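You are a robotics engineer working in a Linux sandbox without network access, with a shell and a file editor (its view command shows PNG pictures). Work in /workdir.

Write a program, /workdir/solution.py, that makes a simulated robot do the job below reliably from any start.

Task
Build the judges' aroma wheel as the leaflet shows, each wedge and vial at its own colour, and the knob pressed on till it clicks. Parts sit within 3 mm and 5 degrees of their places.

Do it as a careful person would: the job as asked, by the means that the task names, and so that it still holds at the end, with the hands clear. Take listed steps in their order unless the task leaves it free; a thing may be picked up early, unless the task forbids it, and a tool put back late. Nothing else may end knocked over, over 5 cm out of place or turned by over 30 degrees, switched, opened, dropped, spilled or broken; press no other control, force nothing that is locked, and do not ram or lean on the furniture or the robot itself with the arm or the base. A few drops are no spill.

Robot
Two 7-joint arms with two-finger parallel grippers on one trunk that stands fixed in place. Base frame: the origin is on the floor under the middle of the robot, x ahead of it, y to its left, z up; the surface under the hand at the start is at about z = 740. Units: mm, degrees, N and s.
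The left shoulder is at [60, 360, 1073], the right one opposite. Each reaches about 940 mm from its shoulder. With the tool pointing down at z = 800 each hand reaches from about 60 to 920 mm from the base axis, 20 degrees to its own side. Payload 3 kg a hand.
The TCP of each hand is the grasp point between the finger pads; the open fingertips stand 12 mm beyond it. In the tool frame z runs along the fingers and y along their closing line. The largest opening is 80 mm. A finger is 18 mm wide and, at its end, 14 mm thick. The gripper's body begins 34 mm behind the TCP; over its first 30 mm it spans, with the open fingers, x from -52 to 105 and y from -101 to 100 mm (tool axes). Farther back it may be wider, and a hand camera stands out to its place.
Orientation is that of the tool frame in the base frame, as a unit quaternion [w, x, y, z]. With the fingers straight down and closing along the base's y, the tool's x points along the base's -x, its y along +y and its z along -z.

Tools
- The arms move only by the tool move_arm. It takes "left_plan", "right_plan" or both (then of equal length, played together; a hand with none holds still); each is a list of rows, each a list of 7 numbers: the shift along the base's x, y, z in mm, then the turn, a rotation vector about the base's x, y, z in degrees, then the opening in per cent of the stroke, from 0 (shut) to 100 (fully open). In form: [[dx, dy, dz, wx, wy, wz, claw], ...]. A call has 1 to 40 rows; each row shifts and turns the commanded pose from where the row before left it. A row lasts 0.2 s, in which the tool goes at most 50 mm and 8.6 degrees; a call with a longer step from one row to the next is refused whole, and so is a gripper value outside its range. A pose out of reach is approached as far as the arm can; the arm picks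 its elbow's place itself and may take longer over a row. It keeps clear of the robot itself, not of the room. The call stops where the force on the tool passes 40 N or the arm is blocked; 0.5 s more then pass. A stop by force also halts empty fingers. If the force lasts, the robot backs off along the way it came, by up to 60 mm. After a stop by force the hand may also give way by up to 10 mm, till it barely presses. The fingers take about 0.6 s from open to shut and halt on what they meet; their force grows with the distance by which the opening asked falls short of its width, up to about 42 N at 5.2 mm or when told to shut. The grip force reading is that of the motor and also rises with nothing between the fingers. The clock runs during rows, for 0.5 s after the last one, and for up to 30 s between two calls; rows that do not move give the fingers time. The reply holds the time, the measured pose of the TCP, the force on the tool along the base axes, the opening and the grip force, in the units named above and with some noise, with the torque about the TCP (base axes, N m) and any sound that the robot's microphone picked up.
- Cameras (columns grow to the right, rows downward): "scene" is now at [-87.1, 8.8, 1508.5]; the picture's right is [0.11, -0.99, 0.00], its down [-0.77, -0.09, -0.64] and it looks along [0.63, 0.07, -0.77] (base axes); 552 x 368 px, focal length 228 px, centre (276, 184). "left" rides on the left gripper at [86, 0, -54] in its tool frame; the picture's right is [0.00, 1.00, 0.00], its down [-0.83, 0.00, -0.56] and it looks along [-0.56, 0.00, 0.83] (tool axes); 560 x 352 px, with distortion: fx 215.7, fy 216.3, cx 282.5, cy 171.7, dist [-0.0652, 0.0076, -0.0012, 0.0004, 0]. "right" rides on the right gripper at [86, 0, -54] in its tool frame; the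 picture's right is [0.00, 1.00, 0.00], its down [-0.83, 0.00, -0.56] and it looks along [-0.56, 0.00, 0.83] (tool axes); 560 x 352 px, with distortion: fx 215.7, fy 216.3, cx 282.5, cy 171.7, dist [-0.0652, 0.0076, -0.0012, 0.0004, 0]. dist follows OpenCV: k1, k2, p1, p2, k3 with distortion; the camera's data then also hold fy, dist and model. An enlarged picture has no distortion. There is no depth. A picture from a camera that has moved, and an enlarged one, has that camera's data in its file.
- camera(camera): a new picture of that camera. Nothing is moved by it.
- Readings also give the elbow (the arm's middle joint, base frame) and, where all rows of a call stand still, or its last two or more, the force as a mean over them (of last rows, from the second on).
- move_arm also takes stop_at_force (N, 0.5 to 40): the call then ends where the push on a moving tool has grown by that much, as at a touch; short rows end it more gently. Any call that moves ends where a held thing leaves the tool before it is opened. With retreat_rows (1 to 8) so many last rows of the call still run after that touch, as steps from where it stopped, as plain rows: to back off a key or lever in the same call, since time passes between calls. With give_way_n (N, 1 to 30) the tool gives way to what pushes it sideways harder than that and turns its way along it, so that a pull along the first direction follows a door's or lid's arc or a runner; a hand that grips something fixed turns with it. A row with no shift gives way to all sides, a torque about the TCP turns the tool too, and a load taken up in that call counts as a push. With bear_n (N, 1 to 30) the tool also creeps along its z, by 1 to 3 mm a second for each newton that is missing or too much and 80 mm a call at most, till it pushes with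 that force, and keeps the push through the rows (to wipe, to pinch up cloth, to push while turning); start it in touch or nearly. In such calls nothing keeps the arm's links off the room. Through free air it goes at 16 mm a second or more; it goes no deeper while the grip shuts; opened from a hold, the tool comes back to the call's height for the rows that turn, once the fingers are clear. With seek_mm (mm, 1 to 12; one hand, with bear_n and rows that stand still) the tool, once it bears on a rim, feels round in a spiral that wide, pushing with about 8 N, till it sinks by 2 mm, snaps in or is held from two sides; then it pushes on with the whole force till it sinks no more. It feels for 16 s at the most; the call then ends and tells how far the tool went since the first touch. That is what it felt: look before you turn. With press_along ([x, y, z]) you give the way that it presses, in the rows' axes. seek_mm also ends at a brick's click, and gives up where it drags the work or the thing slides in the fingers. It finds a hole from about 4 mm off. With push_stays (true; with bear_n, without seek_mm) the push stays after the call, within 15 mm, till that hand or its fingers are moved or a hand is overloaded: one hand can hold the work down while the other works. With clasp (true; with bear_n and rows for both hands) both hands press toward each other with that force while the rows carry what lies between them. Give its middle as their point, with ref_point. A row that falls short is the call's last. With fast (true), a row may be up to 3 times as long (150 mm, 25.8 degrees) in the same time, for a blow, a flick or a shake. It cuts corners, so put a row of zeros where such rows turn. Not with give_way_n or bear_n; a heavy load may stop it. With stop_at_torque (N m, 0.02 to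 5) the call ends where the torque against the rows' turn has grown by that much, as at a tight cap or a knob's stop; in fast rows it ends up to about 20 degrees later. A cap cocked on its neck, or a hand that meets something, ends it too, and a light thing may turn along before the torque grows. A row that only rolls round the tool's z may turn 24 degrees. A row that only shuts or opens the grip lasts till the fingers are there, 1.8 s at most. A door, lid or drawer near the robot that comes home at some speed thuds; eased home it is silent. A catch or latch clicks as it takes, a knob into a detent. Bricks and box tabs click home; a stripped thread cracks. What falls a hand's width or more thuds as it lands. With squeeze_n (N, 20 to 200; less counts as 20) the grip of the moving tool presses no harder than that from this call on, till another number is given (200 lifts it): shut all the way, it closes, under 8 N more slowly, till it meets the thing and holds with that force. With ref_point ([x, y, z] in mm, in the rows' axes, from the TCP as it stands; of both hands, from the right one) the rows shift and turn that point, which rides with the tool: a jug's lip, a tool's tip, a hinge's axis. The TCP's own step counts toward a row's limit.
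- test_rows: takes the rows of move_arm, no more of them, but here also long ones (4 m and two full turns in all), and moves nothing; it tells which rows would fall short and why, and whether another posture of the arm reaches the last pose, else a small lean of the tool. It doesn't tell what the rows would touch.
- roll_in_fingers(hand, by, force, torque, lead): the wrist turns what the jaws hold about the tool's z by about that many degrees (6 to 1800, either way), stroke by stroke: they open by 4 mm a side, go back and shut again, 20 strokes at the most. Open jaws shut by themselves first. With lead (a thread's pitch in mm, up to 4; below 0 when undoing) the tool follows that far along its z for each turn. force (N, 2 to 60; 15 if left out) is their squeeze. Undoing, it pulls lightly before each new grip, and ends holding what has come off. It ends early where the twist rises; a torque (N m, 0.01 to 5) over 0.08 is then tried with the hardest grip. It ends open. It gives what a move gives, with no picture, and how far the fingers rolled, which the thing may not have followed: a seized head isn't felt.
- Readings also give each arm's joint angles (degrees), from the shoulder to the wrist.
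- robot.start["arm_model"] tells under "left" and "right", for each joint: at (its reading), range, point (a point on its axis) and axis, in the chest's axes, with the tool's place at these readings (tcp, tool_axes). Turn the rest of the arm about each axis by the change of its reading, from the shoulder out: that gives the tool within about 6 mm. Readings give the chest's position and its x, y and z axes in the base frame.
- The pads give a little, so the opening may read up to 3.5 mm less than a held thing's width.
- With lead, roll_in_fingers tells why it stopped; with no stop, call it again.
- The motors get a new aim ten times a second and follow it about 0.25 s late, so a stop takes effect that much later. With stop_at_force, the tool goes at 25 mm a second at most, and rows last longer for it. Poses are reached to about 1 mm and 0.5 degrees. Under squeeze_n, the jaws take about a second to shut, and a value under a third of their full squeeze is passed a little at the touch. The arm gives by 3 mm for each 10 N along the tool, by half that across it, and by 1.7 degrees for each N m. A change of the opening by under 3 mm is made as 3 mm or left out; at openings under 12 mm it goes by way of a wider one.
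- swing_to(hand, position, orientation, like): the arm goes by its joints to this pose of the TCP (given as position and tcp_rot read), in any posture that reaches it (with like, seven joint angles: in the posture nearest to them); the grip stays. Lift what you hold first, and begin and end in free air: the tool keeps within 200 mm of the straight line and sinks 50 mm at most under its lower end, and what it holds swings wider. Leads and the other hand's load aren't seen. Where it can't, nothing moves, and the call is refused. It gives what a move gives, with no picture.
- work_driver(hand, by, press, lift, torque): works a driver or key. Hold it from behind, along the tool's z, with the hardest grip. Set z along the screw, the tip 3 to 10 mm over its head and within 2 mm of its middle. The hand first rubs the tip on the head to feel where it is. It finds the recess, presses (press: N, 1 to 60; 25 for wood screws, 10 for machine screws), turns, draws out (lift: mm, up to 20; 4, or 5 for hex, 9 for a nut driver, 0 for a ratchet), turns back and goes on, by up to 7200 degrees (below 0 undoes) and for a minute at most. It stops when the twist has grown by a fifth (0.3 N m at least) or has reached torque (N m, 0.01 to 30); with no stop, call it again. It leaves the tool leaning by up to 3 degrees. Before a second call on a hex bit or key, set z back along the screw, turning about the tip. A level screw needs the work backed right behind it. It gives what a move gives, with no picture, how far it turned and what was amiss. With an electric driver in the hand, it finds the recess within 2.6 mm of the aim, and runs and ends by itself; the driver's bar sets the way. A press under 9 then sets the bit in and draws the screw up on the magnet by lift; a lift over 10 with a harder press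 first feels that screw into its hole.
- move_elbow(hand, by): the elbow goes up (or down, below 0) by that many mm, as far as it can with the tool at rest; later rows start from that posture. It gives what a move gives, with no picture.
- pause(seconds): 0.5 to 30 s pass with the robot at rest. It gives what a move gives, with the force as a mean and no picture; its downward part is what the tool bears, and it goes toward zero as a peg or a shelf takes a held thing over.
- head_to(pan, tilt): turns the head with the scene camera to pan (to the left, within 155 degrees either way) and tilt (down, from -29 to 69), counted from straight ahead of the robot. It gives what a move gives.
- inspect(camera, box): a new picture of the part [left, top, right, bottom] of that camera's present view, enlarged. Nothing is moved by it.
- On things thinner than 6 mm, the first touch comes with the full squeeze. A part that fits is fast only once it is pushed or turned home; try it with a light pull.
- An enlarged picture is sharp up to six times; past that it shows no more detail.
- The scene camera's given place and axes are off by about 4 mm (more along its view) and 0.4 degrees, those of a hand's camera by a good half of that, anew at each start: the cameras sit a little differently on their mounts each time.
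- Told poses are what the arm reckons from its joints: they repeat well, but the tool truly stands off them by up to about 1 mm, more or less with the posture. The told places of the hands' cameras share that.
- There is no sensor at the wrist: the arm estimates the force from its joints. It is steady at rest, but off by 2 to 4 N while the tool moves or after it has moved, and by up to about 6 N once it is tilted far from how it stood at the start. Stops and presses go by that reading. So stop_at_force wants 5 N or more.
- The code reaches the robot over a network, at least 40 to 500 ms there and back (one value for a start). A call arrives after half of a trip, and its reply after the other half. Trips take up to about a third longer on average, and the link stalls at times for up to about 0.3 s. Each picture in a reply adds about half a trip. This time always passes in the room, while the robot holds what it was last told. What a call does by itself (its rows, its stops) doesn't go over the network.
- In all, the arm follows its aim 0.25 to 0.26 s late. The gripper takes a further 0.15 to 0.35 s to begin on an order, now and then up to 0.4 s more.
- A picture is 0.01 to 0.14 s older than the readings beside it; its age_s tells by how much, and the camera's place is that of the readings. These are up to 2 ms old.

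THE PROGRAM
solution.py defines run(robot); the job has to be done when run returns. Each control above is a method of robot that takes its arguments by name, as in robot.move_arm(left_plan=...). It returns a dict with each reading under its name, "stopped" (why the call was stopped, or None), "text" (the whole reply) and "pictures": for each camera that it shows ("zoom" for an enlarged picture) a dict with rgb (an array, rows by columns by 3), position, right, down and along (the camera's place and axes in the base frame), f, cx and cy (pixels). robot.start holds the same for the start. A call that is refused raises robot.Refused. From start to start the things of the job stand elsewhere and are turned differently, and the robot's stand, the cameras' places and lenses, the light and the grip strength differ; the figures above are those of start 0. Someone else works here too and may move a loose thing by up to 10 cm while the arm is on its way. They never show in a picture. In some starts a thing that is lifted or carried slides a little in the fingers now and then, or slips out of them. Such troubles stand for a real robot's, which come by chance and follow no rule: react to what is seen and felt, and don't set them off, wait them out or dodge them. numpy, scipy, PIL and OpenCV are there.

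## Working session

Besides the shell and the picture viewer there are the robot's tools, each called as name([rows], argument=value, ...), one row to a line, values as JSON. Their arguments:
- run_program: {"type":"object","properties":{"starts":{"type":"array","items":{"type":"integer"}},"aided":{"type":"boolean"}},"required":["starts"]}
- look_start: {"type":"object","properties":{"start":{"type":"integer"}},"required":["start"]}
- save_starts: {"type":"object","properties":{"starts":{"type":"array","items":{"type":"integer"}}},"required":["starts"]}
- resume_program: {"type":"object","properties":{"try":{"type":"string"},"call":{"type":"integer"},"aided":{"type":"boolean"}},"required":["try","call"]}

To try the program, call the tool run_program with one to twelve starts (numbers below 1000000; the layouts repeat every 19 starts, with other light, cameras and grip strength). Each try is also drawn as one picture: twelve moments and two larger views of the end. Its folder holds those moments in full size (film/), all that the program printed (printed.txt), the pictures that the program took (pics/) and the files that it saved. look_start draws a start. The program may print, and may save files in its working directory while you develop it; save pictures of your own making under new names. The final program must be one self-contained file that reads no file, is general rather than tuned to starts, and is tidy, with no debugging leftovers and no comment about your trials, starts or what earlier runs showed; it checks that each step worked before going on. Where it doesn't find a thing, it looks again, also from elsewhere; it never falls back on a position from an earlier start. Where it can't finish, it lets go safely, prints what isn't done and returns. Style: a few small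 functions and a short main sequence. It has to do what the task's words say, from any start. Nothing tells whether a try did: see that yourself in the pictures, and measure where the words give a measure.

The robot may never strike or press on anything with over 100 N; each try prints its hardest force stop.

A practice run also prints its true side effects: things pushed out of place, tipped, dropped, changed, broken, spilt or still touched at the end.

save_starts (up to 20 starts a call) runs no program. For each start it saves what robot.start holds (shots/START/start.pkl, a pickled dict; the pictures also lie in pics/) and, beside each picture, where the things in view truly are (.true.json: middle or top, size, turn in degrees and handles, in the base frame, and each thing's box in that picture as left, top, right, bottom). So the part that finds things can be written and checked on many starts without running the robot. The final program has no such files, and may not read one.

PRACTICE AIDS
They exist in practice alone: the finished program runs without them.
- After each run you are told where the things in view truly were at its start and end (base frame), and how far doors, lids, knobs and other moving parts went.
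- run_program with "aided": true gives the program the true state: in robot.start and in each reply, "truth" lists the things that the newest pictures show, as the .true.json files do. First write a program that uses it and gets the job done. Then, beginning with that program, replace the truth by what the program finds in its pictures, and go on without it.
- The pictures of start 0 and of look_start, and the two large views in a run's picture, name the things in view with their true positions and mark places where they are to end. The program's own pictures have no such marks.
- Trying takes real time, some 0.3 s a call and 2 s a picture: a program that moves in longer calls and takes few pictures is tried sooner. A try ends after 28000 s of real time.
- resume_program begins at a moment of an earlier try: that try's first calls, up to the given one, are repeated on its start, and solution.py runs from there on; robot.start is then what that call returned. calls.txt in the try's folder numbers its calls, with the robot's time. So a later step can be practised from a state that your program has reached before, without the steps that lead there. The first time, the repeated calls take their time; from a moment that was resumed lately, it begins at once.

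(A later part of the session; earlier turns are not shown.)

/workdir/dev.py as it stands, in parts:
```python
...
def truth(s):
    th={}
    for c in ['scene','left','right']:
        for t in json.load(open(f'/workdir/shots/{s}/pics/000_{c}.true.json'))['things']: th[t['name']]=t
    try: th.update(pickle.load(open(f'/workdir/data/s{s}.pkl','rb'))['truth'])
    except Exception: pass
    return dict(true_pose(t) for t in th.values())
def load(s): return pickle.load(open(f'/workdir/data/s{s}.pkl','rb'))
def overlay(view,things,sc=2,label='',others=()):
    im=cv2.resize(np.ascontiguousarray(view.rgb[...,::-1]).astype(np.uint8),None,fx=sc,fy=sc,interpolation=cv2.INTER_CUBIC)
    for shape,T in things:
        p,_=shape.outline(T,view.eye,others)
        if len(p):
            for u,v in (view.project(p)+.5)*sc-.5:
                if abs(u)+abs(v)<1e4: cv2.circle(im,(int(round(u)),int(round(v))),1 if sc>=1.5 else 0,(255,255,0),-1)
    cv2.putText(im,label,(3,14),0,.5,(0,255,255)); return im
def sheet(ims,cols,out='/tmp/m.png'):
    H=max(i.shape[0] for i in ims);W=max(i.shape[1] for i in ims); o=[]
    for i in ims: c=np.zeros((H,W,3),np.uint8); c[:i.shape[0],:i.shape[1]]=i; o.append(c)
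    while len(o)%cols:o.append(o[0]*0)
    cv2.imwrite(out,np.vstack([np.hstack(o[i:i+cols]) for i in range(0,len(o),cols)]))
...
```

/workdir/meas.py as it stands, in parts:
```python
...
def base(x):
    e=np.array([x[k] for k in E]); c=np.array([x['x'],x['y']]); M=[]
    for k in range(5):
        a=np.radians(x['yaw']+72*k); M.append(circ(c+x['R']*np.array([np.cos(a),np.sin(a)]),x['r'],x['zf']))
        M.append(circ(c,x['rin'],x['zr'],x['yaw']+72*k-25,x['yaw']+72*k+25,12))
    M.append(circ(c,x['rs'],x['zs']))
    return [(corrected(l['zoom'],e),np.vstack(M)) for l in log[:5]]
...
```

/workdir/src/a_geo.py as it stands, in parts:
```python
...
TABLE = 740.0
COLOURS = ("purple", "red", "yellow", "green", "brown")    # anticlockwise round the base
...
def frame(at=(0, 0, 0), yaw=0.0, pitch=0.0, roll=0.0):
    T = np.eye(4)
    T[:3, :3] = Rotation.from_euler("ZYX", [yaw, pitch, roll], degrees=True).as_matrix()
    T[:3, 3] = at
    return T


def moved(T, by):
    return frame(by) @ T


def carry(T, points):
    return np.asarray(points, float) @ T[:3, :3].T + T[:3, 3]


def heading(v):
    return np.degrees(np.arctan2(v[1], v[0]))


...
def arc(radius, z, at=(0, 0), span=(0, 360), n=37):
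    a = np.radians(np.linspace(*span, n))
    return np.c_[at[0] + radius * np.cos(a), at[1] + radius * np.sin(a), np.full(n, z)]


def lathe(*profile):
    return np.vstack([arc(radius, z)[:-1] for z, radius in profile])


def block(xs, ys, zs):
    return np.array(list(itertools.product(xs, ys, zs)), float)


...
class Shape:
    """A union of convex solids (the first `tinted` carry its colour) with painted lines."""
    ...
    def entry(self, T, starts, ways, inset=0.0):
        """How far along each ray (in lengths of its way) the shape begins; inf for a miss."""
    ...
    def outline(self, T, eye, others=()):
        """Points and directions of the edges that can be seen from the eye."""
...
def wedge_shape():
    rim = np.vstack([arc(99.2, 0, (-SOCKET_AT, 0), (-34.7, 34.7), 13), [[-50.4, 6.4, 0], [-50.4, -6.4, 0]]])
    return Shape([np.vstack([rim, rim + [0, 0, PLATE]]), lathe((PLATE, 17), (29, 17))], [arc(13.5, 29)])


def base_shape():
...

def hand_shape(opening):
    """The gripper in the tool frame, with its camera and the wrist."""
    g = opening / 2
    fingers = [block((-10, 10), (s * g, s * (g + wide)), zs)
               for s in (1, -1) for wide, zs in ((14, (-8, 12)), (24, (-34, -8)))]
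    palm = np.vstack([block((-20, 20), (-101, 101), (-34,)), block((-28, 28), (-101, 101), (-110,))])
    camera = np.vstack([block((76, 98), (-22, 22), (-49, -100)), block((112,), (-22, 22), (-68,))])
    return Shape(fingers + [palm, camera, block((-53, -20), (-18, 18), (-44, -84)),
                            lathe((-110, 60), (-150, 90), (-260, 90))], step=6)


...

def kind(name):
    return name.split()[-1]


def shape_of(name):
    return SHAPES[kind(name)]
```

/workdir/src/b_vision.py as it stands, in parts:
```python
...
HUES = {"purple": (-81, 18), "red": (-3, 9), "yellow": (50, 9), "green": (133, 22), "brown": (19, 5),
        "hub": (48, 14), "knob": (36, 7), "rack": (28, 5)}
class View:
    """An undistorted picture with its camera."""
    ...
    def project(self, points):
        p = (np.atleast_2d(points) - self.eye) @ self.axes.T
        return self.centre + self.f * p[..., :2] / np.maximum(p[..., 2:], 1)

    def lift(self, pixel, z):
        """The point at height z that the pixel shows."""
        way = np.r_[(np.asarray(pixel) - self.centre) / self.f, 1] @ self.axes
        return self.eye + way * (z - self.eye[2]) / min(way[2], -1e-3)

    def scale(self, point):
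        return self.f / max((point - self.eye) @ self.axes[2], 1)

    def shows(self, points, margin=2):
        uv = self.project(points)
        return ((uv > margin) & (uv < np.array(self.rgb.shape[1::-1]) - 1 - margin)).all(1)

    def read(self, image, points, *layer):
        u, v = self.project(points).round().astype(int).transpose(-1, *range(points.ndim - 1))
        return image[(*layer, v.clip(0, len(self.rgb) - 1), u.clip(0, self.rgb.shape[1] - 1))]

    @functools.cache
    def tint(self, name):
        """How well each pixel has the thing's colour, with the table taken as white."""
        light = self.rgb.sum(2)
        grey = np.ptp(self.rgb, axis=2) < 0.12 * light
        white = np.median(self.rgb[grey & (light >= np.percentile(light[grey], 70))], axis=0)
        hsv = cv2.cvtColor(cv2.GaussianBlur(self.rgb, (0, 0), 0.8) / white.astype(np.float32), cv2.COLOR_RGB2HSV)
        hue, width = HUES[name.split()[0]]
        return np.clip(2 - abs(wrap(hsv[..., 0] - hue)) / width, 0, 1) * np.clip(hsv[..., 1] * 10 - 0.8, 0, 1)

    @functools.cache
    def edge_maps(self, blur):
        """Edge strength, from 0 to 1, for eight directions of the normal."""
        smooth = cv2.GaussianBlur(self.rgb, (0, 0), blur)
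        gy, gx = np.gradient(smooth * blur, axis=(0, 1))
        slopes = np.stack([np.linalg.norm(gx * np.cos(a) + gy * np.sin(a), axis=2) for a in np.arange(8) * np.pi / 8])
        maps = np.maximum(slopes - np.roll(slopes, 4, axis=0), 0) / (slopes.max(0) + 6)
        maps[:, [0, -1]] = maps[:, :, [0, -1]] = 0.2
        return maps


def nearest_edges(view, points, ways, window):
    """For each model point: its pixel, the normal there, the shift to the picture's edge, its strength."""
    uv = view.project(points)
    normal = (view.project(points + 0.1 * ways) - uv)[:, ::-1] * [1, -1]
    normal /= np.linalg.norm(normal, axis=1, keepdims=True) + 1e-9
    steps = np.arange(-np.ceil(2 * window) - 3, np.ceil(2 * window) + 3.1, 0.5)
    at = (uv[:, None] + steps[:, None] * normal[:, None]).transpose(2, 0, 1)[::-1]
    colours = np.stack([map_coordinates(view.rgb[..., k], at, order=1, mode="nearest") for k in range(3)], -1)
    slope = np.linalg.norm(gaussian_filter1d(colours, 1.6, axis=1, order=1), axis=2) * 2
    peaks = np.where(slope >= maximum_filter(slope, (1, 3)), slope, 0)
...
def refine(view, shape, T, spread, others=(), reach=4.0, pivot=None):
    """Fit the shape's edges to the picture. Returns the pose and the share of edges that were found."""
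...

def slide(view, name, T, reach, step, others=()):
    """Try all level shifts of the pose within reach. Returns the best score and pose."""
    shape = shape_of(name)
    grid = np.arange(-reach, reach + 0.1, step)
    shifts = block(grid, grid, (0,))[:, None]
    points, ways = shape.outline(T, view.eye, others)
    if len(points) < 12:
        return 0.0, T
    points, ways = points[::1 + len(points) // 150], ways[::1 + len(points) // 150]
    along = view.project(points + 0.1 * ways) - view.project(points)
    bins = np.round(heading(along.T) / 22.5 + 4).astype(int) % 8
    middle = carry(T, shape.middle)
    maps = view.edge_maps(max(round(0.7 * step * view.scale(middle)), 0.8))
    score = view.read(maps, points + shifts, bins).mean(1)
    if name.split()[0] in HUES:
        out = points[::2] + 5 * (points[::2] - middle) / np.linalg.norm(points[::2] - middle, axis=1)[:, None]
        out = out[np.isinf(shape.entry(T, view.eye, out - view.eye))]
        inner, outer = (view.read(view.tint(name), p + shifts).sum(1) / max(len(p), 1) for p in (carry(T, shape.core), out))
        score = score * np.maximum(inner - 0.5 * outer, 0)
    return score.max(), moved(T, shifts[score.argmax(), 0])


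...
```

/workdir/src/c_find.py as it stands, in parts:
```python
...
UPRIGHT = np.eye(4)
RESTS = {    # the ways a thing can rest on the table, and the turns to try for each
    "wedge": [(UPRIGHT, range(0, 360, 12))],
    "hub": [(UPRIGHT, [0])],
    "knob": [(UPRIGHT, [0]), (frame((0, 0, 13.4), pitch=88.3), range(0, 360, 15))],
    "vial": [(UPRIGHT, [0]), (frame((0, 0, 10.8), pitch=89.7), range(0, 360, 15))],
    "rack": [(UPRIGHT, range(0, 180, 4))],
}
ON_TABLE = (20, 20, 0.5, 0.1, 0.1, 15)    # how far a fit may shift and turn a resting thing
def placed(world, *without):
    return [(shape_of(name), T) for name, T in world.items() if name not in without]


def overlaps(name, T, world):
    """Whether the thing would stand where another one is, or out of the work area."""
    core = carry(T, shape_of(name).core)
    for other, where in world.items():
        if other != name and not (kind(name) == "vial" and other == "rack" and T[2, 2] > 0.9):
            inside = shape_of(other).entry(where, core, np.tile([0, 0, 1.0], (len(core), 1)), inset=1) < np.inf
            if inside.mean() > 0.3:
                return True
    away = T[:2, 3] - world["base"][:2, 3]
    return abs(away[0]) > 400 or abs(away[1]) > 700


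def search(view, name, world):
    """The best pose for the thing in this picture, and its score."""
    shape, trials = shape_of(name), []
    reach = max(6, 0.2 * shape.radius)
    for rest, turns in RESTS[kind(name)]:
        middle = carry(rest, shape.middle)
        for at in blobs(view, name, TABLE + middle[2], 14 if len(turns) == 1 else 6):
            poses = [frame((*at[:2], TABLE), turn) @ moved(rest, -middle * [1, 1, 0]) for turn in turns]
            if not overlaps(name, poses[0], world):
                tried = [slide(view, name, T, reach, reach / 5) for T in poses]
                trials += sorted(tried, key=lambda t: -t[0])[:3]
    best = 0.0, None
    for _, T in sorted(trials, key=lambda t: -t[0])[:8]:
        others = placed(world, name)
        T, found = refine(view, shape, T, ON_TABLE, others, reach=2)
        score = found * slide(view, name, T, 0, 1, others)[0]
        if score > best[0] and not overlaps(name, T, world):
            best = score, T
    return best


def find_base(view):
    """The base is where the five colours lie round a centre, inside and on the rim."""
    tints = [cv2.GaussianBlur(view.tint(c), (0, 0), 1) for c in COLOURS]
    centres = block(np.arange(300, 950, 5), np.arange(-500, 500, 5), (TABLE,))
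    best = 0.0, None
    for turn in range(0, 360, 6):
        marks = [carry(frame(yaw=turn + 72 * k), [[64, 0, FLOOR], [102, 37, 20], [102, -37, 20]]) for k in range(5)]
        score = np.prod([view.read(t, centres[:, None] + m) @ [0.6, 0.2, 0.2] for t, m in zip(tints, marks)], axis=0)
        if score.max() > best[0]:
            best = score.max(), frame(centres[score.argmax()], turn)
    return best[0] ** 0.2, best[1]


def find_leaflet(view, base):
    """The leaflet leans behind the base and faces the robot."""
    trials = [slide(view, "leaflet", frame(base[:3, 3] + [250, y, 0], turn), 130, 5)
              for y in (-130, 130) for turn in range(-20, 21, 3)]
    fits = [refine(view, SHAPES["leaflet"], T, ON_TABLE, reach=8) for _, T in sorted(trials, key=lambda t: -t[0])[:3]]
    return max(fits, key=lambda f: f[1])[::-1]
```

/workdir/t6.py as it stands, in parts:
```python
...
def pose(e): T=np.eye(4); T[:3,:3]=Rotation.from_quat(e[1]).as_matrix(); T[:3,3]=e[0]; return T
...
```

```bash
cd /workdir && python - <<'E'
s=open('src/a_geo.py').read()
a=s.index('def hand_shape'); b=s.index('def kind(')
s=s[:a]+'''@functools.cache
def hand_shape(opening):
    """The gripper in the tool frame, with its camera and the wrist."""
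    g = opening / 2
    boxes = [((-9, 9), (s * g, s * (g + wide)), zs) for s in (1, -1) for wide, zs in ((14, (-8, 12)), (24, (-34, -8)))]
    boxes += [((-20, 20), (-101, 101), (-34, -50)), ((-28, 28), (-101, 101), (-55, -110)),
              ((-53, -28), (-18, 18), (-44, -84)), ((80, 110), (-22, 22), (-58, -85))]
    solids = [block(*(np.linspace(a, b, 2 + int(abs(b - a) / 19)) for a, b in box)) for box in boxes]
    return Shape(solids + [lathe((-110, 50), (-150, 90), (-260, 90))], drawn=0, lines=[PAD + [0, g, 0], (PAD + [0, g, 0]) * [1, -1, 1]])


PAD = np.array([(6.5, 13, 11.4), (6.5, 0, 11.4), (2.2, 0, 12.2), (-2.3, 0, 12.2), (-7, 0, 11.3), (-9, 0, 5.9),
                (-8.7, 0, -5.3), (-8.7, 9, -5.3)])
OPEN_PADS = Shape([block((-20, 20), (-101, 101), (-34, -50))],
                  [(PAD + [0, 40, 0]) * [1, s, 1] for s in (1, -1)], drawn=0, step=0.7)
SHEET = np.array([[0, -209, 1], [0, 209, 1], [152, 209, 263], [152, -209, 263], [0, -209, 1]], float)
SHAPES = {
    "base": base_shape(),
    "wedge": wedge_shape(),
    "hub": Shape([lathe((0, 27), (4.6, 27)), lathe((4.6, 14), (20, 14))], [arc(7.2, 20, n=19)]),
    "knob": Shape([lathe((0, 13.3), (5, 13.5), (20, 8.5)), lathe((10, 10.5), (38, 7.8)),
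                   lathe((32, 7.5), (43, 15), (55.5, 15), (59, 12.5), (60, 10))], [arc(6.5, 0, n=19)], step=2),
    "vial": Shape([lathe((46, 11), (61.6, 11)), lathe((0, 10.6), (50, 10.6))], tinted=1, step=2),
    "rack": Shape([block((-130, 130), (-22, 22), (0, 22))],
                  [arc(12, 22, (x, 0), n=13) for x in range(-104, 105, 52)], step=6),
    "leaflet": Shape([np.vstack([SHEET, SHEET * [1.3, 1, 0]])], [SHEET], drawn=0, step=10),
}


'''+s[b:]
s=s.replace(", drawn=0, lines=[PAD + [0, g, 0], (PAD + [0, g, 0]) * [1, -1, 1]])",", step=100)")
open('src/a_geo.py','w').write(s)

s=open('src/b_vision.py').read()
a=s.index('def slide(')
s=s[:a]+'''def slide(view, name, T, reach, others=(), count=150):
    """Try level shifts of the pose within reach. Returns the best score and pose."""
    shape, middle = shape_of(name), carry(T, shape_of(name).middle)
    points, ways = shape.outline(T, view.eye, others)
    if len(points) < 12:
        return 0.0, T
    points, ways = points[::1 + len(points) // count], ways[::1 + len(points) // count]
    grid = np.linspace(-reach, reach, 2 * min(int(reach / 1.5), 10) + 1)
    shifts, score = block(grid, grid, (0,))[:, None], 1
    if name.split()[0] in HUES:
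        out = points[::2] + 5 * (points[::2] - middle) / np.linalg.norm(points[::2] - middle, axis=1)[:, None]
        out = out[np.isinf(shape.entry(T, view.eye, out - view.eye))]
        core = carry(T, shape.core[::1 + 2 * len(shape.core) // count])
        inner, outer = (view.read(view.tint(name), p + shifts).sum(1) / max(len(p), 1) for p in (core, out))
        best = np.argsort(0.5 * outer - inner)[:120]
        shifts, score = shifts[best], np.maximum(inner - 0.5 * outer, 0)[best]
    bins = np.round(heading((view.project(points + 0.1 * ways) - view.project(points)).T) / 22.5 + 4).astype(int) % 8
    blur = 0.7 * np.ptp(grid[:2]) * view.scale(middle)
    score = score * view.read(view.edge_maps(1 if blur < 1.5 else 2 if blur < 3 else 4), points + shifts, bins).mean(1)
    return score.max(), moved(T, shifts[score.argmax(), 0])


def blobs(view, name, z, others):
    """Points at height z where the picture shows the thing's colour in a patch of its size, best first."""
    tint = view.tint(name).copy()
    for shape, T in others:
        for solid in shape.solids:
            cv2.fillConvexPoly(tint, cv2.convexHull(view.project(carry(T, solid)).clip(-4000, 4000).astype(np.int32)), 0)
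    size = np.ptp(np.vstack(shape_of(name).tinted), axis=0)[1] * 0.3
    size *= view.scale(view.lift(np.array(view.rgb.shape[1::-1]) / 2, z))
    heat = cv2.GaussianBlur(tint, (0, 0), size) - 0.5 * cv2.GaussianBlur(tint, (0, 0), 3 * size)
    v, u = np.nonzero((heat > 0.1) & (heat == maximum_filter(heat, int(3 * size) + 1)))
    return [view.lift((u[k], v[k]), z) for k in np.argsort(-heat[v, u])]
'''
open('src/b_vision.py','w').write(s)

s=open('src/c_find.py').read()
a=s.index('def search('); b=s.index('def find_base')
s=s[:a]+'''def match(view, name, T, others, reach, spread=ON_TABLE):
    """Fit the thing near the given pose. Returns the score and the pose."""
    T = slide(view, name, T, reach, others)[1]
    T, found = refine(view, shape_of(name), T, spread, others, reach=2.5)
    return found * slide(view, name, T, 0, others)[0], T


def search(view, name, world, others):
    """The best pose for the thing anywhere in this picture, and its score."""
    shape, best = shape_of(name), (0.0, None)
    for rest, turns, odds in RESTS[kind(name)]:
        middle = carry(rest, shape.middle)
        rest = moved(rest, -middle * [1, 1, 0])
        spots = [(*at[:2], TABLE) for at in blobs(view, name, TABLE + middle[2], others)]
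        for spot in [s for s in spots if in_reach(s, world)][:4]:
            if best[0] > odds * SURE:
                break
            trials = [slide(view, name, frame(spot, turn) @ rest, 0.45 * shape.radius, count=60) for turn in turns]
            for _, T in sorted(trials, key=lambda t: -t[0])[:4]:
                score, T = match(view, name, T, others, 5)
                if odds * score > best[0] and not overlaps(name, T, world):
                    best = odds * score, T
    return best


'''+s[b:]
s=s.replace('''    "wedge": [(UPRIGHT, range(0, 360, 12))],
    "hub": [(UPRIGHT, [0])],
    "knob": [(UPRIGHT, [0]), (frame((0, 0, 13.4), pitch=88.3), range(0, 360, 15))],
    "vial": [(UPRIGHT, [0]), (frame((0, 0, 10.8), pitch=89.7), range(0, 360, 15))],
    "rack": [(UPRIGHT, range(0, 180, 4))],
}''','''    "wedge": [(UPRIGHT, range(0, 360, 12), 1)],
    "hub": [(UPRIGHT, [0], 1)],
    "knob": [(frame((0, 0, 13.4), pitch=88.3), range(0, 360, 15), 1), (UPRIGHT, [0], 1)],
    "vial": [(UPRIGHT, [0], 1), (frame((0, 0, 10.8), pitch=89.7), range(0, 360, 15), 0.7)],
    "rack": [(UPRIGHT, range(0, 180, 5), 1)],
}
SURE = 0.5''')
s=s.replace('''    away = T[:2, 3] - world["base"][:2, 3]
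    return abs(away[0]) > 400 or abs(away[1]) > 700
''','''    return False


def in_reach(point, world):
    return abs(point[0] - world["base"][0, 3]) < 400 and abs(point[1] - world["base"][1, 3]) < 700
''').replace(", or out of the work area","")
s=s.replace('''frame(base[:3, 3] + [250, y, 0], turn), 130, 5)
              for y in (-130, 130) for turn in range(-20, 21, 3)]''','''frame(base[:3, 3] + [x, y, 0], turn), 60)
              for x in (170, 290) for y in (-120, 0, 120) for turn in range(-18, 19, 4)]''')
open('src/c_find.py','w').write(s)
E
cat > t2.py <<'E'
from dev import *
ims=[]
for s in ([int(a) for a in sys.argv[1:]] or [s for s in range(19) if s!=13]):
    d=load(s); tr=truth(s); t0=time.time()
    V={t:View(d[t]['pic']) for t in ('full','left','right','mid','over')}
    sb,B=find_base(V['full']); qb,B=match(V['mid'],'base',B,(),10)
    off=(B-tr['base'])[:3,3]; w={'base':B}
    ql,w['leaflet']=find_leaflet(V['mid'],B)
    out=f'{s} base {qb:.2f} leaf {ql:.2f}'+(f" {(w['leaflet']-tr['leaflet'])[:2,3]-off[:2]} {heading(w['leaflet'][:,0])-heading(tr['leaflet'][:,0]):.1f}" if 'leaflet' in tr else '')+' |'
    for n in [c+' wedge' for c in COLOURS]+['rack']+[c+' vial' for c in COLOURS]+['hub','knob']:
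        r=sorted([search(V[t],n,w,placed(w)) for t in ('left','right')],key=lambda t:-t[0]); sc,T=r[0]
        if T is None: out+=f' {n} NONE!'; continue
        w[n]=T; sh=shape_of(n); e=np.linalg.norm(carry(T,sh.middle)-carry(tr[n],sh.middle)-off); ax=0 if kind(n) in('wedge','rack') else 2
        a=np.degrees(np.arccos(np.clip(T[:3,ax]@tr[n][:3,ax],-1,1))); a=min(a,180-a) if n=='rack' else a
        out+=f' {n[0]}{kind(n)[0]}{sc*100:.0f}/{r[1][0]*100:.0f}'+(f'(BAD {e:.0f},{a:.0f})' if e>12 or a>8 else '')
    print(out,'%.0fs'%(time.time()-t0),flush=True)
    ims+=[overlay(V[t],placed(w),1.5,str(s)) for t in ('left','right')]
sheet(ims[:6],2)
E
time python t2.py
```

```text
0 base 0.70 leaf 0.96 [8.25 2.35] 0.0 | pw52/4 rw49/0 yw60/7 gw44/0 bw59/0 rr27/0(BAD 51,0) pv57/0 rv59/0 yv60/10 gv53/8 bv56/0 hh45/2 kk41/4 7s
1 base 0.69 leaf 0.81 | pw51/6 rw54/0 yw54/30 gw59/8 bw46/0 rr54/0 pv50/0 rv63/0 yv53/13 gv15/1(BAD 14,0) bv47/0 hh49/3 kk40/3 6s
2 base 0.72 leaf 0.98 | pw61/3 rw53/0 yw61/5 gw64/5 bw58/7 rr70/0 pv60/0 rv61/0 yv55/5 gv58/6 bv53/0 hh55/5 kk46/0 6s
3 base 0.57 leaf 0.97 | pw62/4 rw54/0 yw60/5 gw63/6 bw55/5 rr70/0 pv59/0 rv65/0 yv62/8 gv60/8 bv58/0 hh46/5 kk39/5 6s
4 base 0.71 leaf 0.95 [6.27 1.  ] 0.1 | pw56/5 rw49/0 yw61/6 gw54/6 bw56/4 rr57/0 pv45/0 rv59/0 yv52/7 gv47/8 bv55/0 hh47/22 kk41/3 6s
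5 base 0.70 leaf 0.96 [6.97 2.23] 0.3 | pw56/0 rw52/0 yw62/5 gw61/3 bw54/7 rr54/0 pv49/0 rv58/29 yv58/9 gv60/8 bv51/0 hh46/0 kk50/4 5s
6 base 0.72 leaf 0.94 | pw53/5 rw43/0 yw54/11 gw59/9 bw53/4 rr28/0(BAD 52,0) pv59/0 rv49/0 yv53/8 gv61/11 bv57/0 hh48/3 kk30/3 6s
7 base 0.71 leaf 0.98 | pw52/4 rw51/0 yw60/6 gw38/0 bw48/7 rr57/0 pv51/0 rv53/0 yv58/7 gv50/6 bv51/0 hh42/0 kk38/0 5s
8 base 0.69 leaf 0.94 [ 6.64 -7.02] 0.2 | pw51/2 rw54/0 yw55/5 gw57/2 bw59/1 rr29/0(BAD 50,0) pv48/0 rv52/23 yv59/3 gv60/7 bv61/0 hh50/3 kk43/3 7s
9 base 0.36 leaf 0.84 | pw37/0 rw37/0 yw48/5 gw47/0 bw42/0 rr24/0(BAD 49,0) pv43/0 rv47/0 yv57/7 gv56/0 bv60/0 hh53/0 kk41/0 6s
10 base 0.69 leaf 1.00 | pw48/4 rw36/0 yw56/5 gw42/2 bw46/5 rr27/0(BAD 54,0) pv50/0 rv61/0 yv52/5 gv62/6 bv44/0 hh42/0 kk44/0 6s
11 base 0.60 leaf 0.75 | pw53/4 rw42/0 yw59/7 gw53/4 bw41/6 rr61/0 pv56/2 rv55/0 yv57/4 gv61/5 bv40/0 hh51/0 kk42/0 6s
12 base 0.73 leaf 0.99 | pw65/0 rw50/0 yw59/4 gw65/0 bw59/8 rr48/0 pv53/0 rv63/0 yv56/10 gv56/8 bv53/0 hh54/0 kk47/1 6s
14 base 0.74 leaf 0.97 [6.37 0.7 ] 0.5 | pw67/2 rw53/0 yw60/4 gw65/4 bw58/0 rr59/0 pv60/0 rv18/0(BAD 15,0) yv44/7 gv33/7 bv47/0 hh55/3 kk52/0 6s
15 base 0.72 leaf 0.83 | pw61/3 rw51/0 yw62/7 gw64/4 bw62/7 rr61/0 pv63/0 rv64/0 yv59/10 gv61/7 bv54/0 hh46/0 kk43/1 6s
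16 base 0.71 leaf 0.99 | pw57/2 rw49/0 yw59/5 gw59/3 bw60/3 rr27/0(BAD 52,1) pv52/0 rv52/0 yv58/13 gv56/7 bv55/0 hh51/4 kk48/0 7s
17 base 0.43 leaf 0.97 [18.51  2.19] -0.9 | pw53/3 rw48/0 yw57/7 gw55/5 bw56/5 rr59/0 pv56/0 rv45/0 yv49/8 gv50/10 bv54/0 hh50/0 kk29/4 7s
18 base 0.73 leaf 0.81 | pw67/3 rw57/4 yw59/6 gw68/0 bw61/3 rr67/0 pv65/0 rv67/65 yv59/19 gv58/1 bv65/0 hh51/0 kk62/1 6s
real	1m50.771s
user	1m48.966s
sys	0m2.081s
```

```bash
cd /workdir && sed -i 's/size = np.ptp(np.vstack(shape_of(name).tinted), axis=0)\[1\] \* 0.3/size = 0.3 * np.ptp(np.vstack(shape_of(name).tinted), axis=0)[:2].prod() ** 0.5/' src/b_vision.py && sed -i "s/for t in ('left','right')\]$/for t in ('right',)]/; s/overlay(V\[t\],placed(w),1.5,str(s))/overlay(V[t],placed(w),1.5,str(s),placed(w))/" t2.py && python t2.py 1 14 0 18 17 9; python - <<'E'
from dev import *
for s in range(19):
    tr=truth(s); print(s,[(n,carry(np.linalg.inv(tr['rack']),T[:3,3]).round()) for n,T in tr.items() if 'vial' in n and T[2,3]>742])
E
```

```text
1 base 0.69 leaf 0.81 | pw51/6 rw54/0 yw54/30 gw59/8 bw46/5 rr20/0(BAD 21,0) pv50/0 rv63/0 yv53/13 gv15/1(BAD 14,0) bv47/0 hh49/3 kk40/3 7s
14 base 0.74 leaf 0.97 [6.37 0.7 ] 0.5 | pw67/2 rw53/0 yw60/4 gw65/4 bw58/2 rr59/0 pv60/0 rv18/0(BAD 15,0) yv44/7 gv33/7 bv47/0 hh55/3 kk52/0 5s
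0 base 0.70 leaf 0.96 [8.25 2.35] 0.0 | pw52/4 rw49/0 yw60/7 gw44/3 bw59/4 rr66/0 pv57/0 rv57/0 yv60/10 gv53/8 bv56/0 hh45/2 kk41/4 5s
18 base 0.73 leaf 0.81 | pw67/3 rw57/3 yw59/5 gw68/6 bw61/4 rr67/0 pv65/0 rv67/65 yv59/19 gv58/1 bv65/0 hh51/0 kk62/1 5s
17 base 0.43 leaf 0.97 [18.51  2.19] -0.9 | pw53/3 rw48/0 yw57/7 gw55/5 bw56/6 rr59/0 pv56/0 rv45/0 yv49/8 gv50/10 bv54/0 hh50/0 kk29/4 6s
9 base 0.36 leaf 0.84 | pw37/2 rw37/0 yw48/5 gw47/4 bw42/2 rr56/0 pv43/0 rv20/0(BAD 12,0) yv57/7 gv57/0 bv60/0 hh53/0 kk41/0 5s
0 []
1 []
2 []
3 []
4 []
5 [('purple vial', array([52.,  0.,  5.]))]
6 []
7 [('red vial', array([-104.,    0.,    5.])), ('green vial', array([0., 0., 5.])), ('brown vial', array([-53.,  -0.,   5.]))]
8 []
9 []
10 []
11 []
12 [('purple vial', array([52.,  0.,  5.])), ('green vial', array([0., 0., 5.]))]
13 []
14 []
15 [('brown vial', array([-52.,   0.,   5.]))]
16 []
17 []
18 [('green vial', array([0., 0., 5.]))]
```

View /tmp/m.png

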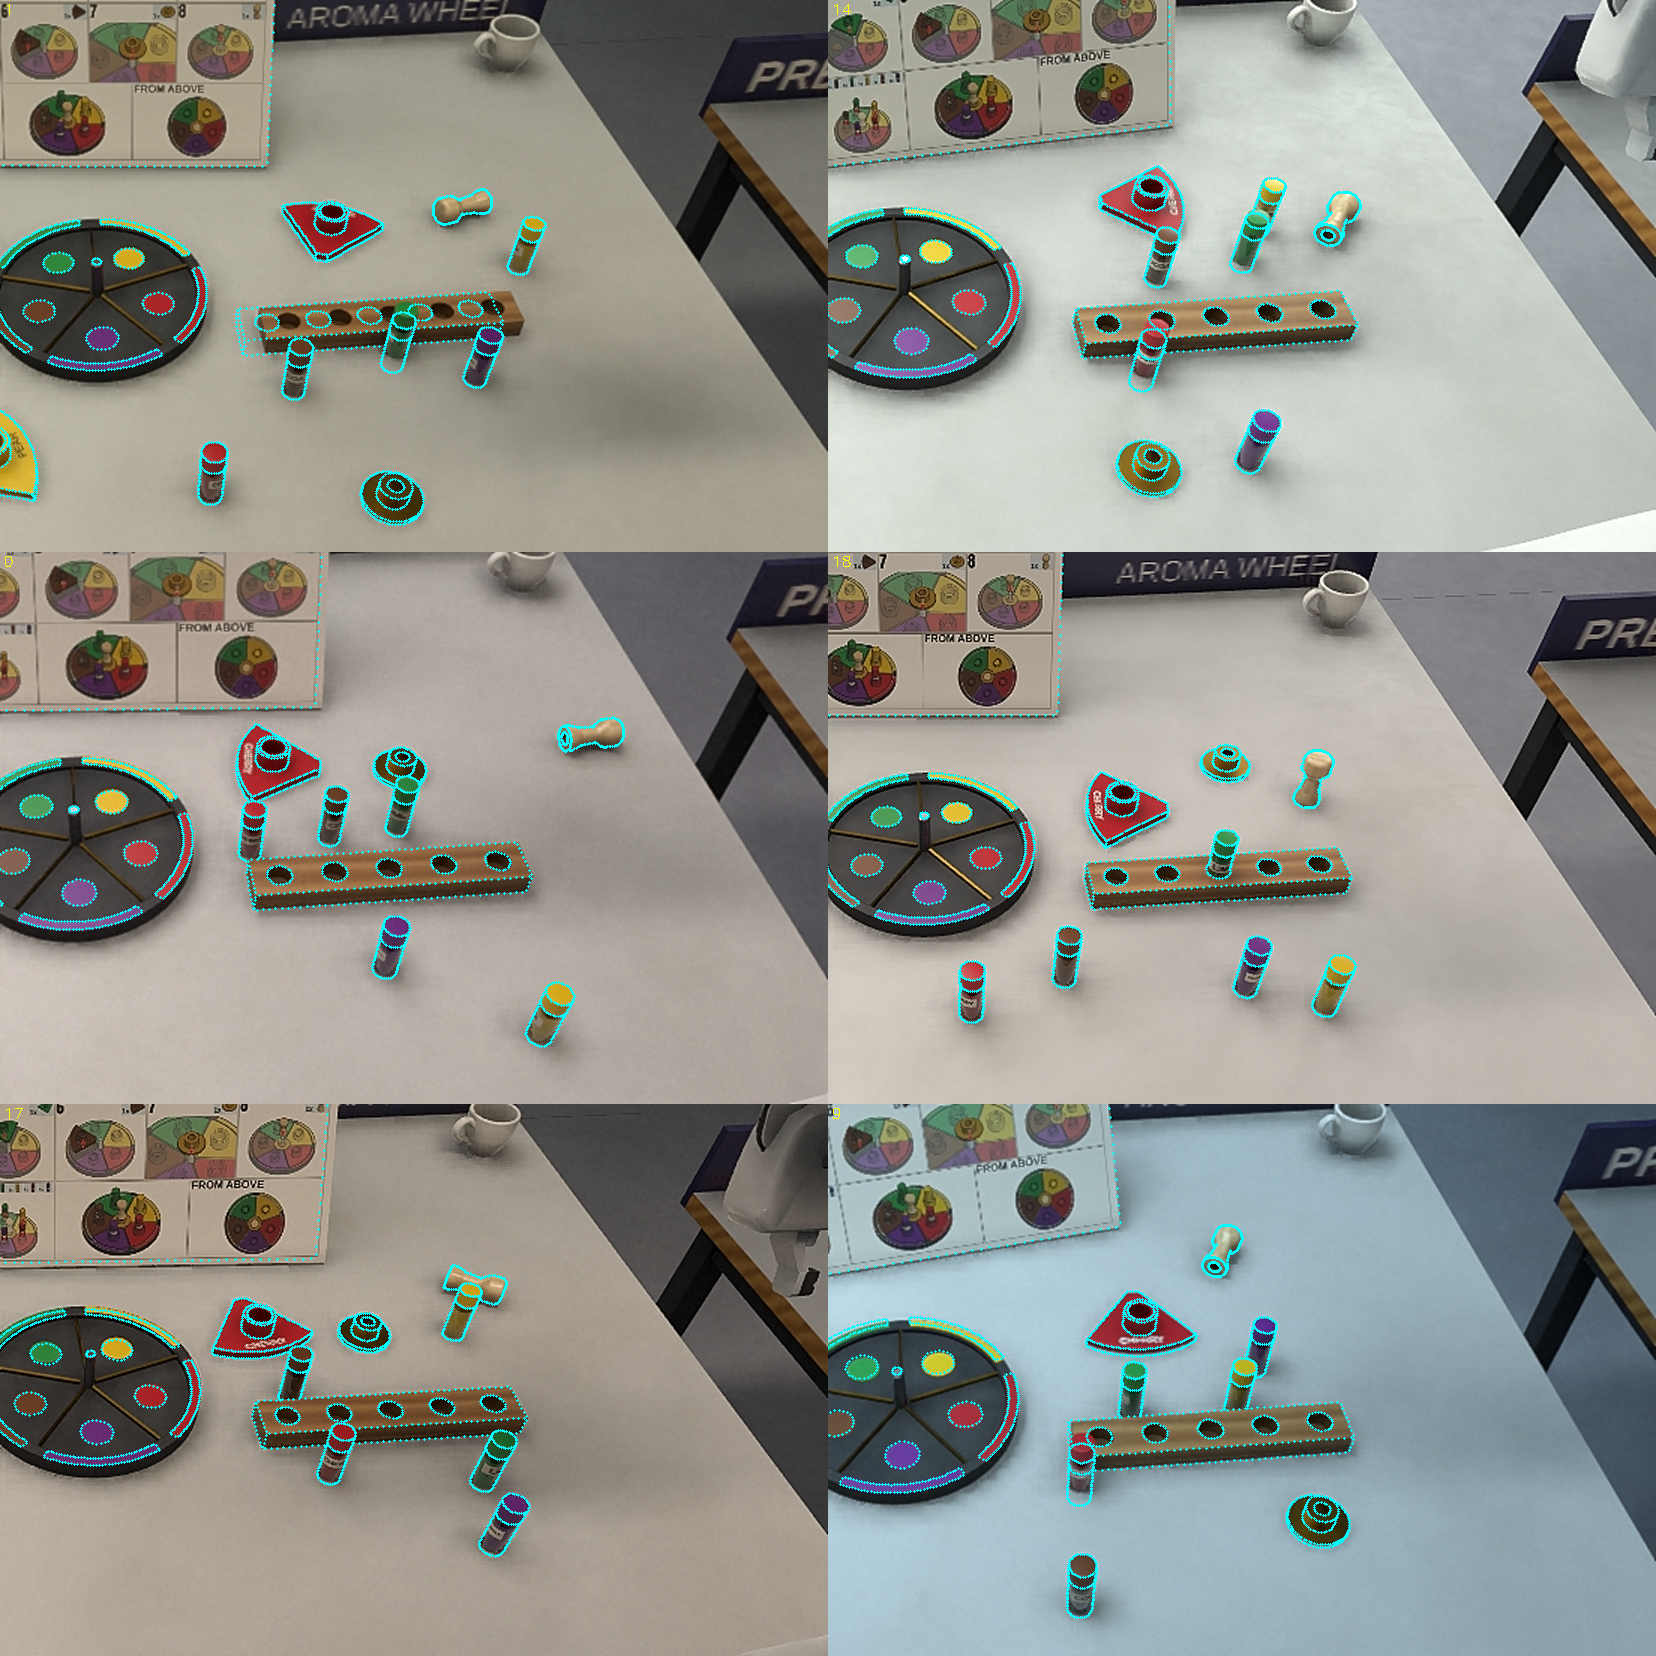

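```bash
cd /workdir && cat > src/c_find.py <<'E'


# ---------------------------------------------------------------- finding things

UPRIGHT = np.eye(4)
RESTS = {    # the ways a thing can rest on the table, the turns to try for each, and how likely it is
    "wedge": [(UPRIGHT, range(0, 360, 12), 1)],
    "hub": [(UPRIGHT, [0], 1)],
    "knob": [(frame((0, 0, 13.4), pitch=88.3), range(0, 360, 15), 1), (UPRIGHT, [0], 1)],
    "vial": [(UPRIGHT, [0], 1), (frame((0, 0, 10.8), pitch=89.7), range(0, 360, 15), 0.7)],
    "rack": [(UPRIGHT, range(0, 180, 5), 1)],
}
ON_TABLE = (20, 20, 0.5, 0.1, 0.1, 15)    # how far a fit may shift and turn a resting thing
FAIR, SURE = 0.24, 0.5                    # scores of a match


def placed(world, *without):
    return [(shape_of(name), T) for name, T in world.items() if name not in without]


def in_rack(name, T, world):
    if kind(name) != "vial" or T[2, 2] < 0.9 or "rack" not in world:
        return False
    return (abs(carry(np.linalg.inv(world["rack"]), T[:3, 3])[:2]) < (120, 18)).all()


def overlaps(name, T, world):
    """Whether the thing would stand where another one is."""
    core = carry(T, shape_of(name).core)
    return any(np.isfinite(shape.entry(where, core, core * 0 + [0, 0, 1], inset=1)).mean() > 0.3
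               for shape, where in placed(world, name))


def match(view, name, T, others, reach, spread=ON_TABLE):
    """Fit the thing near the given pose. Returns the score and the pose."""
    T = slide(view, name, T, reach, others)[1]
    T, found = refine(view, shape_of(name), T, spread, others, reach=2.5)
    return found * slide(view, name, T, 0, others)[0], T


def search(view, name, world):
    """The best pose for the thing anywhere in this picture, and its score."""
    shape, others, best = shape_of(name), placed(world, name), (0.0, None)
    reach = 0.45 * shape.radius
    for rest, turns, odds in RESTS[kind(name)]:
        middle = carry(rest, shape.middle)
        spots = [at * [1, 1, 0] + [0, 0, TABLE] for at in blobs(view, name, TABLE + middle[2], others)]
        for spot in [at for at in spots if (abs(at - world["base"][:3, 3]) < (400, 700, 99)).all()][:4]:
            if best[0] > odds * SURE:
                break
            poses = [frame(spot, turn) @ moved(rest, -middle * [1, 1, 0]) for turn in turns]
            trials = sorted((slide(view, name, T, reach, count=60) for T in poses), key=lambda t: -t[0])
            for _, T in trials[:4]:
                T = slide(view, name, T, reach, others)[1]
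                score, T = match(view, name, moved(T, (0, 0, 5 * in_rack(name, T, world))), others, 8)
                if odds * score > best[0] and not overlaps(name, T, world):
                    best = odds * score, T
    return best


def find_base(view):
    """The base is where the five colours lie round a centre, inside and on the rim."""
    tints = [cv2.GaussianBlur(view.tint(c), (0, 0), 1) for c in COLOURS]
    centres = block(np.arange(300, 950, 5), np.arange(-500, 500, 5), (TABLE,))
    best = 0.0, None
    for turn in range(0, 360, 6):
        marks = [carry(frame(yaw=turn + 72 * k), [[64, 0, FLOOR], [102, 37, 20], [102, -37, 20]]) for k in range(5)]
        score = np.prod([view.read(t, centres[:, None] + m) @ [0.6, 0.2, 0.2] for t, m in zip(tints, marks)], axis=0)
        if score.max() > best[0]:
            best = score.max(), frame(centres[score.argmax()], turn)
    return best[0] ** 0.2, best[1]


def find_leaflet(view, base):
    """The leaflet leans behind the base and faces the robot."""
    trials = [slide(view, "leaflet", frame(base[:3, 3] + [x, y, 0], turn), 60)
              for x in (170, 290) for y in (-120, 0, 120) for turn in range(-18, 19, 4)]
    fits = [match(view, "leaflet", T, (), 15) for _, T in sorted(trials, key=lambda t: -t[0])[:4]]
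    return max(fits, key=lambda f: f[0])
E
sed -i 's/search(V\[t\],n,w,placed(w))/search(V[t],n,w)/' t2.py; python t2.py
```

```text
0 base 0.70 leaf 0.62 [ 7.72 -5.28] -0.1 | pw52/4 rw49/0 yw60/7 gw44/3 bw59/4 rr66/0 pv57/0 rv57/0 yv60/8 gv53/9 bv56/0 hh45/5 kk41/4 7s
1 base 0.69 leaf 0.55 | pw51/6 rw54/0 yw54/30 gw59/7 bw46/5 rr54/0 pv50/0 rv63/0 yv53/13 gv42/5 bv47/0 hh49/4 kk40/4 6s
2 base 0.72 leaf 0.50 | pw61/3 rw53/0 yw61/5 gw64/5 bw58/7 rr70/0 pv60/0 rv61/0 yv55/9 gv58/11 bv53/0 hh55/5 kk46/0 6s
3 base 0.57 leaf 0.46 | pw62/4 rw54/0 yw60/5 gw63/6 bw55/4 rr70/0 pv59/0 rv65/0 yv62/10 gv60/7 bv58/0 hh46/5 kk39/5 7s
4 base 0.71 leaf 0.68 [6.25 0.96] 0.1 | pw56/5 rw49/0 yw61/6 gw54/5 bw56/4 rr57/0 pv45/0 rv59/0 yv52/8 gv47/9 bv55/0 hh47/22 kk41/4 8s
5 base 0.70 leaf 0.62 [ 7.34 -6.02] 0.4 | pw56/8 rw52/0 yw62/5 gw61/3 bw54/7 rr54/0 pv48/0 rv58/29 yv57/8 gv60/9 bv51/0 hh46/0 kk50/4 7s
6 base 0.72 leaf 0.52 | pw53/6 rw43/0 yw54/12 gw59/9 bw53/4 rr70/0 pv59/0 rv49/0 yv53/2 gv61/11 bv57/0 hh48/2 kk30/3 8s
7 base 0.71 leaf 0.74 | pw52/4 rw51/0 yw60/6 gw38/8 bw48/8 rr57/0 pv51/0 rv49/0 yv58/7 gv48/9 bv47/0 hh40/5 kk38/0 8s
8 base 0.69 leaf 0.52 [7.46 0.73] 0.3 | pw51/2 rw54/10 yw55/5 gw57/2 bw59/1 rr62/0 pv48/0 rv52/24 yv59/7 gv60/8 bv61/0 hh50/3 kk43/5 8s
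9 base 0.36 leaf 0.33 | pw38/2 rw37/0 yw48/5 gw47/6 bw43/2 rr56/0 pv41/0 rv47/0 yv56/1 gv58/0 bv60/0 hh53/0 kk41/0 6s
10 base 0.69 leaf 0.73 | pw47/4 rw36/0 yw56/5 gw43/2 bw46/5 rr68/0 pv50/0 rv61/0 yv52/3 gv62/5 bv44/0 hh42/0 kk44/3 6s
11 base 0.60 leaf 0.44 | pw53/4 rw42/0 yw59/7 gw53/4 bw41/5 rr61/0 pv56/2 rv55/0 yv57/4 gv61/5 bv40/0 hh51/0 kk42/0 7s
12 base 0.73 leaf 0.64 | pw65/8 rw50/0 yw59/4 gw65/7 bw59/8 rr48/0 pv47/0 rv63/0 yv56/16 gv51/6 bv53/0 hh54/0 kk47/1 8s
14 base 0.74 leaf 0.51 [6.37 0.71] 0.5 | pw67/2 rw53/0 yw60/4 gw64/4 bw58/3 rr59/0 pv60/0 rv43/0 yv44/1 gv50/10 bv47/0 hh55/3 kk52/0 7s
15 base 0.72 leaf 0.51 | pw61/3 rw52/0 yw62/7 gw64/4 bw62/8 rr61/0 pv63/0 rv64/0 yv59/4 gv61/8 bv50/0 hh46/0 kk43/1 7s
16 base 0.71 leaf 0.72 | pw57/3 rw49/0 yw58/5 gw59/3 bw60/3 rr67/0 pv52/0 rv50/0 yv58/13 gv56/6 bv55/0 hh51/4 kk48/0 7s
17 base 0.43 leaf 0.62 [18.67  2.25] -0.9 | pw53/3 rw48/0 yw57/7 gw55/5 bw56/6 rr59/0 pv56/0 rv43/0 yv49/8 gv50/11 bv54/0 hh50/0 kk29/4 7s
18 base 0.73 leaf 0.49 | pw67/3 rw57/3 yw59/5 gw68/6 bw61/4 rr67/0 pv65/0 rv67/65 yv59/19 gv54/7 bv66/0 hh51/0 kk62/1 7s
```

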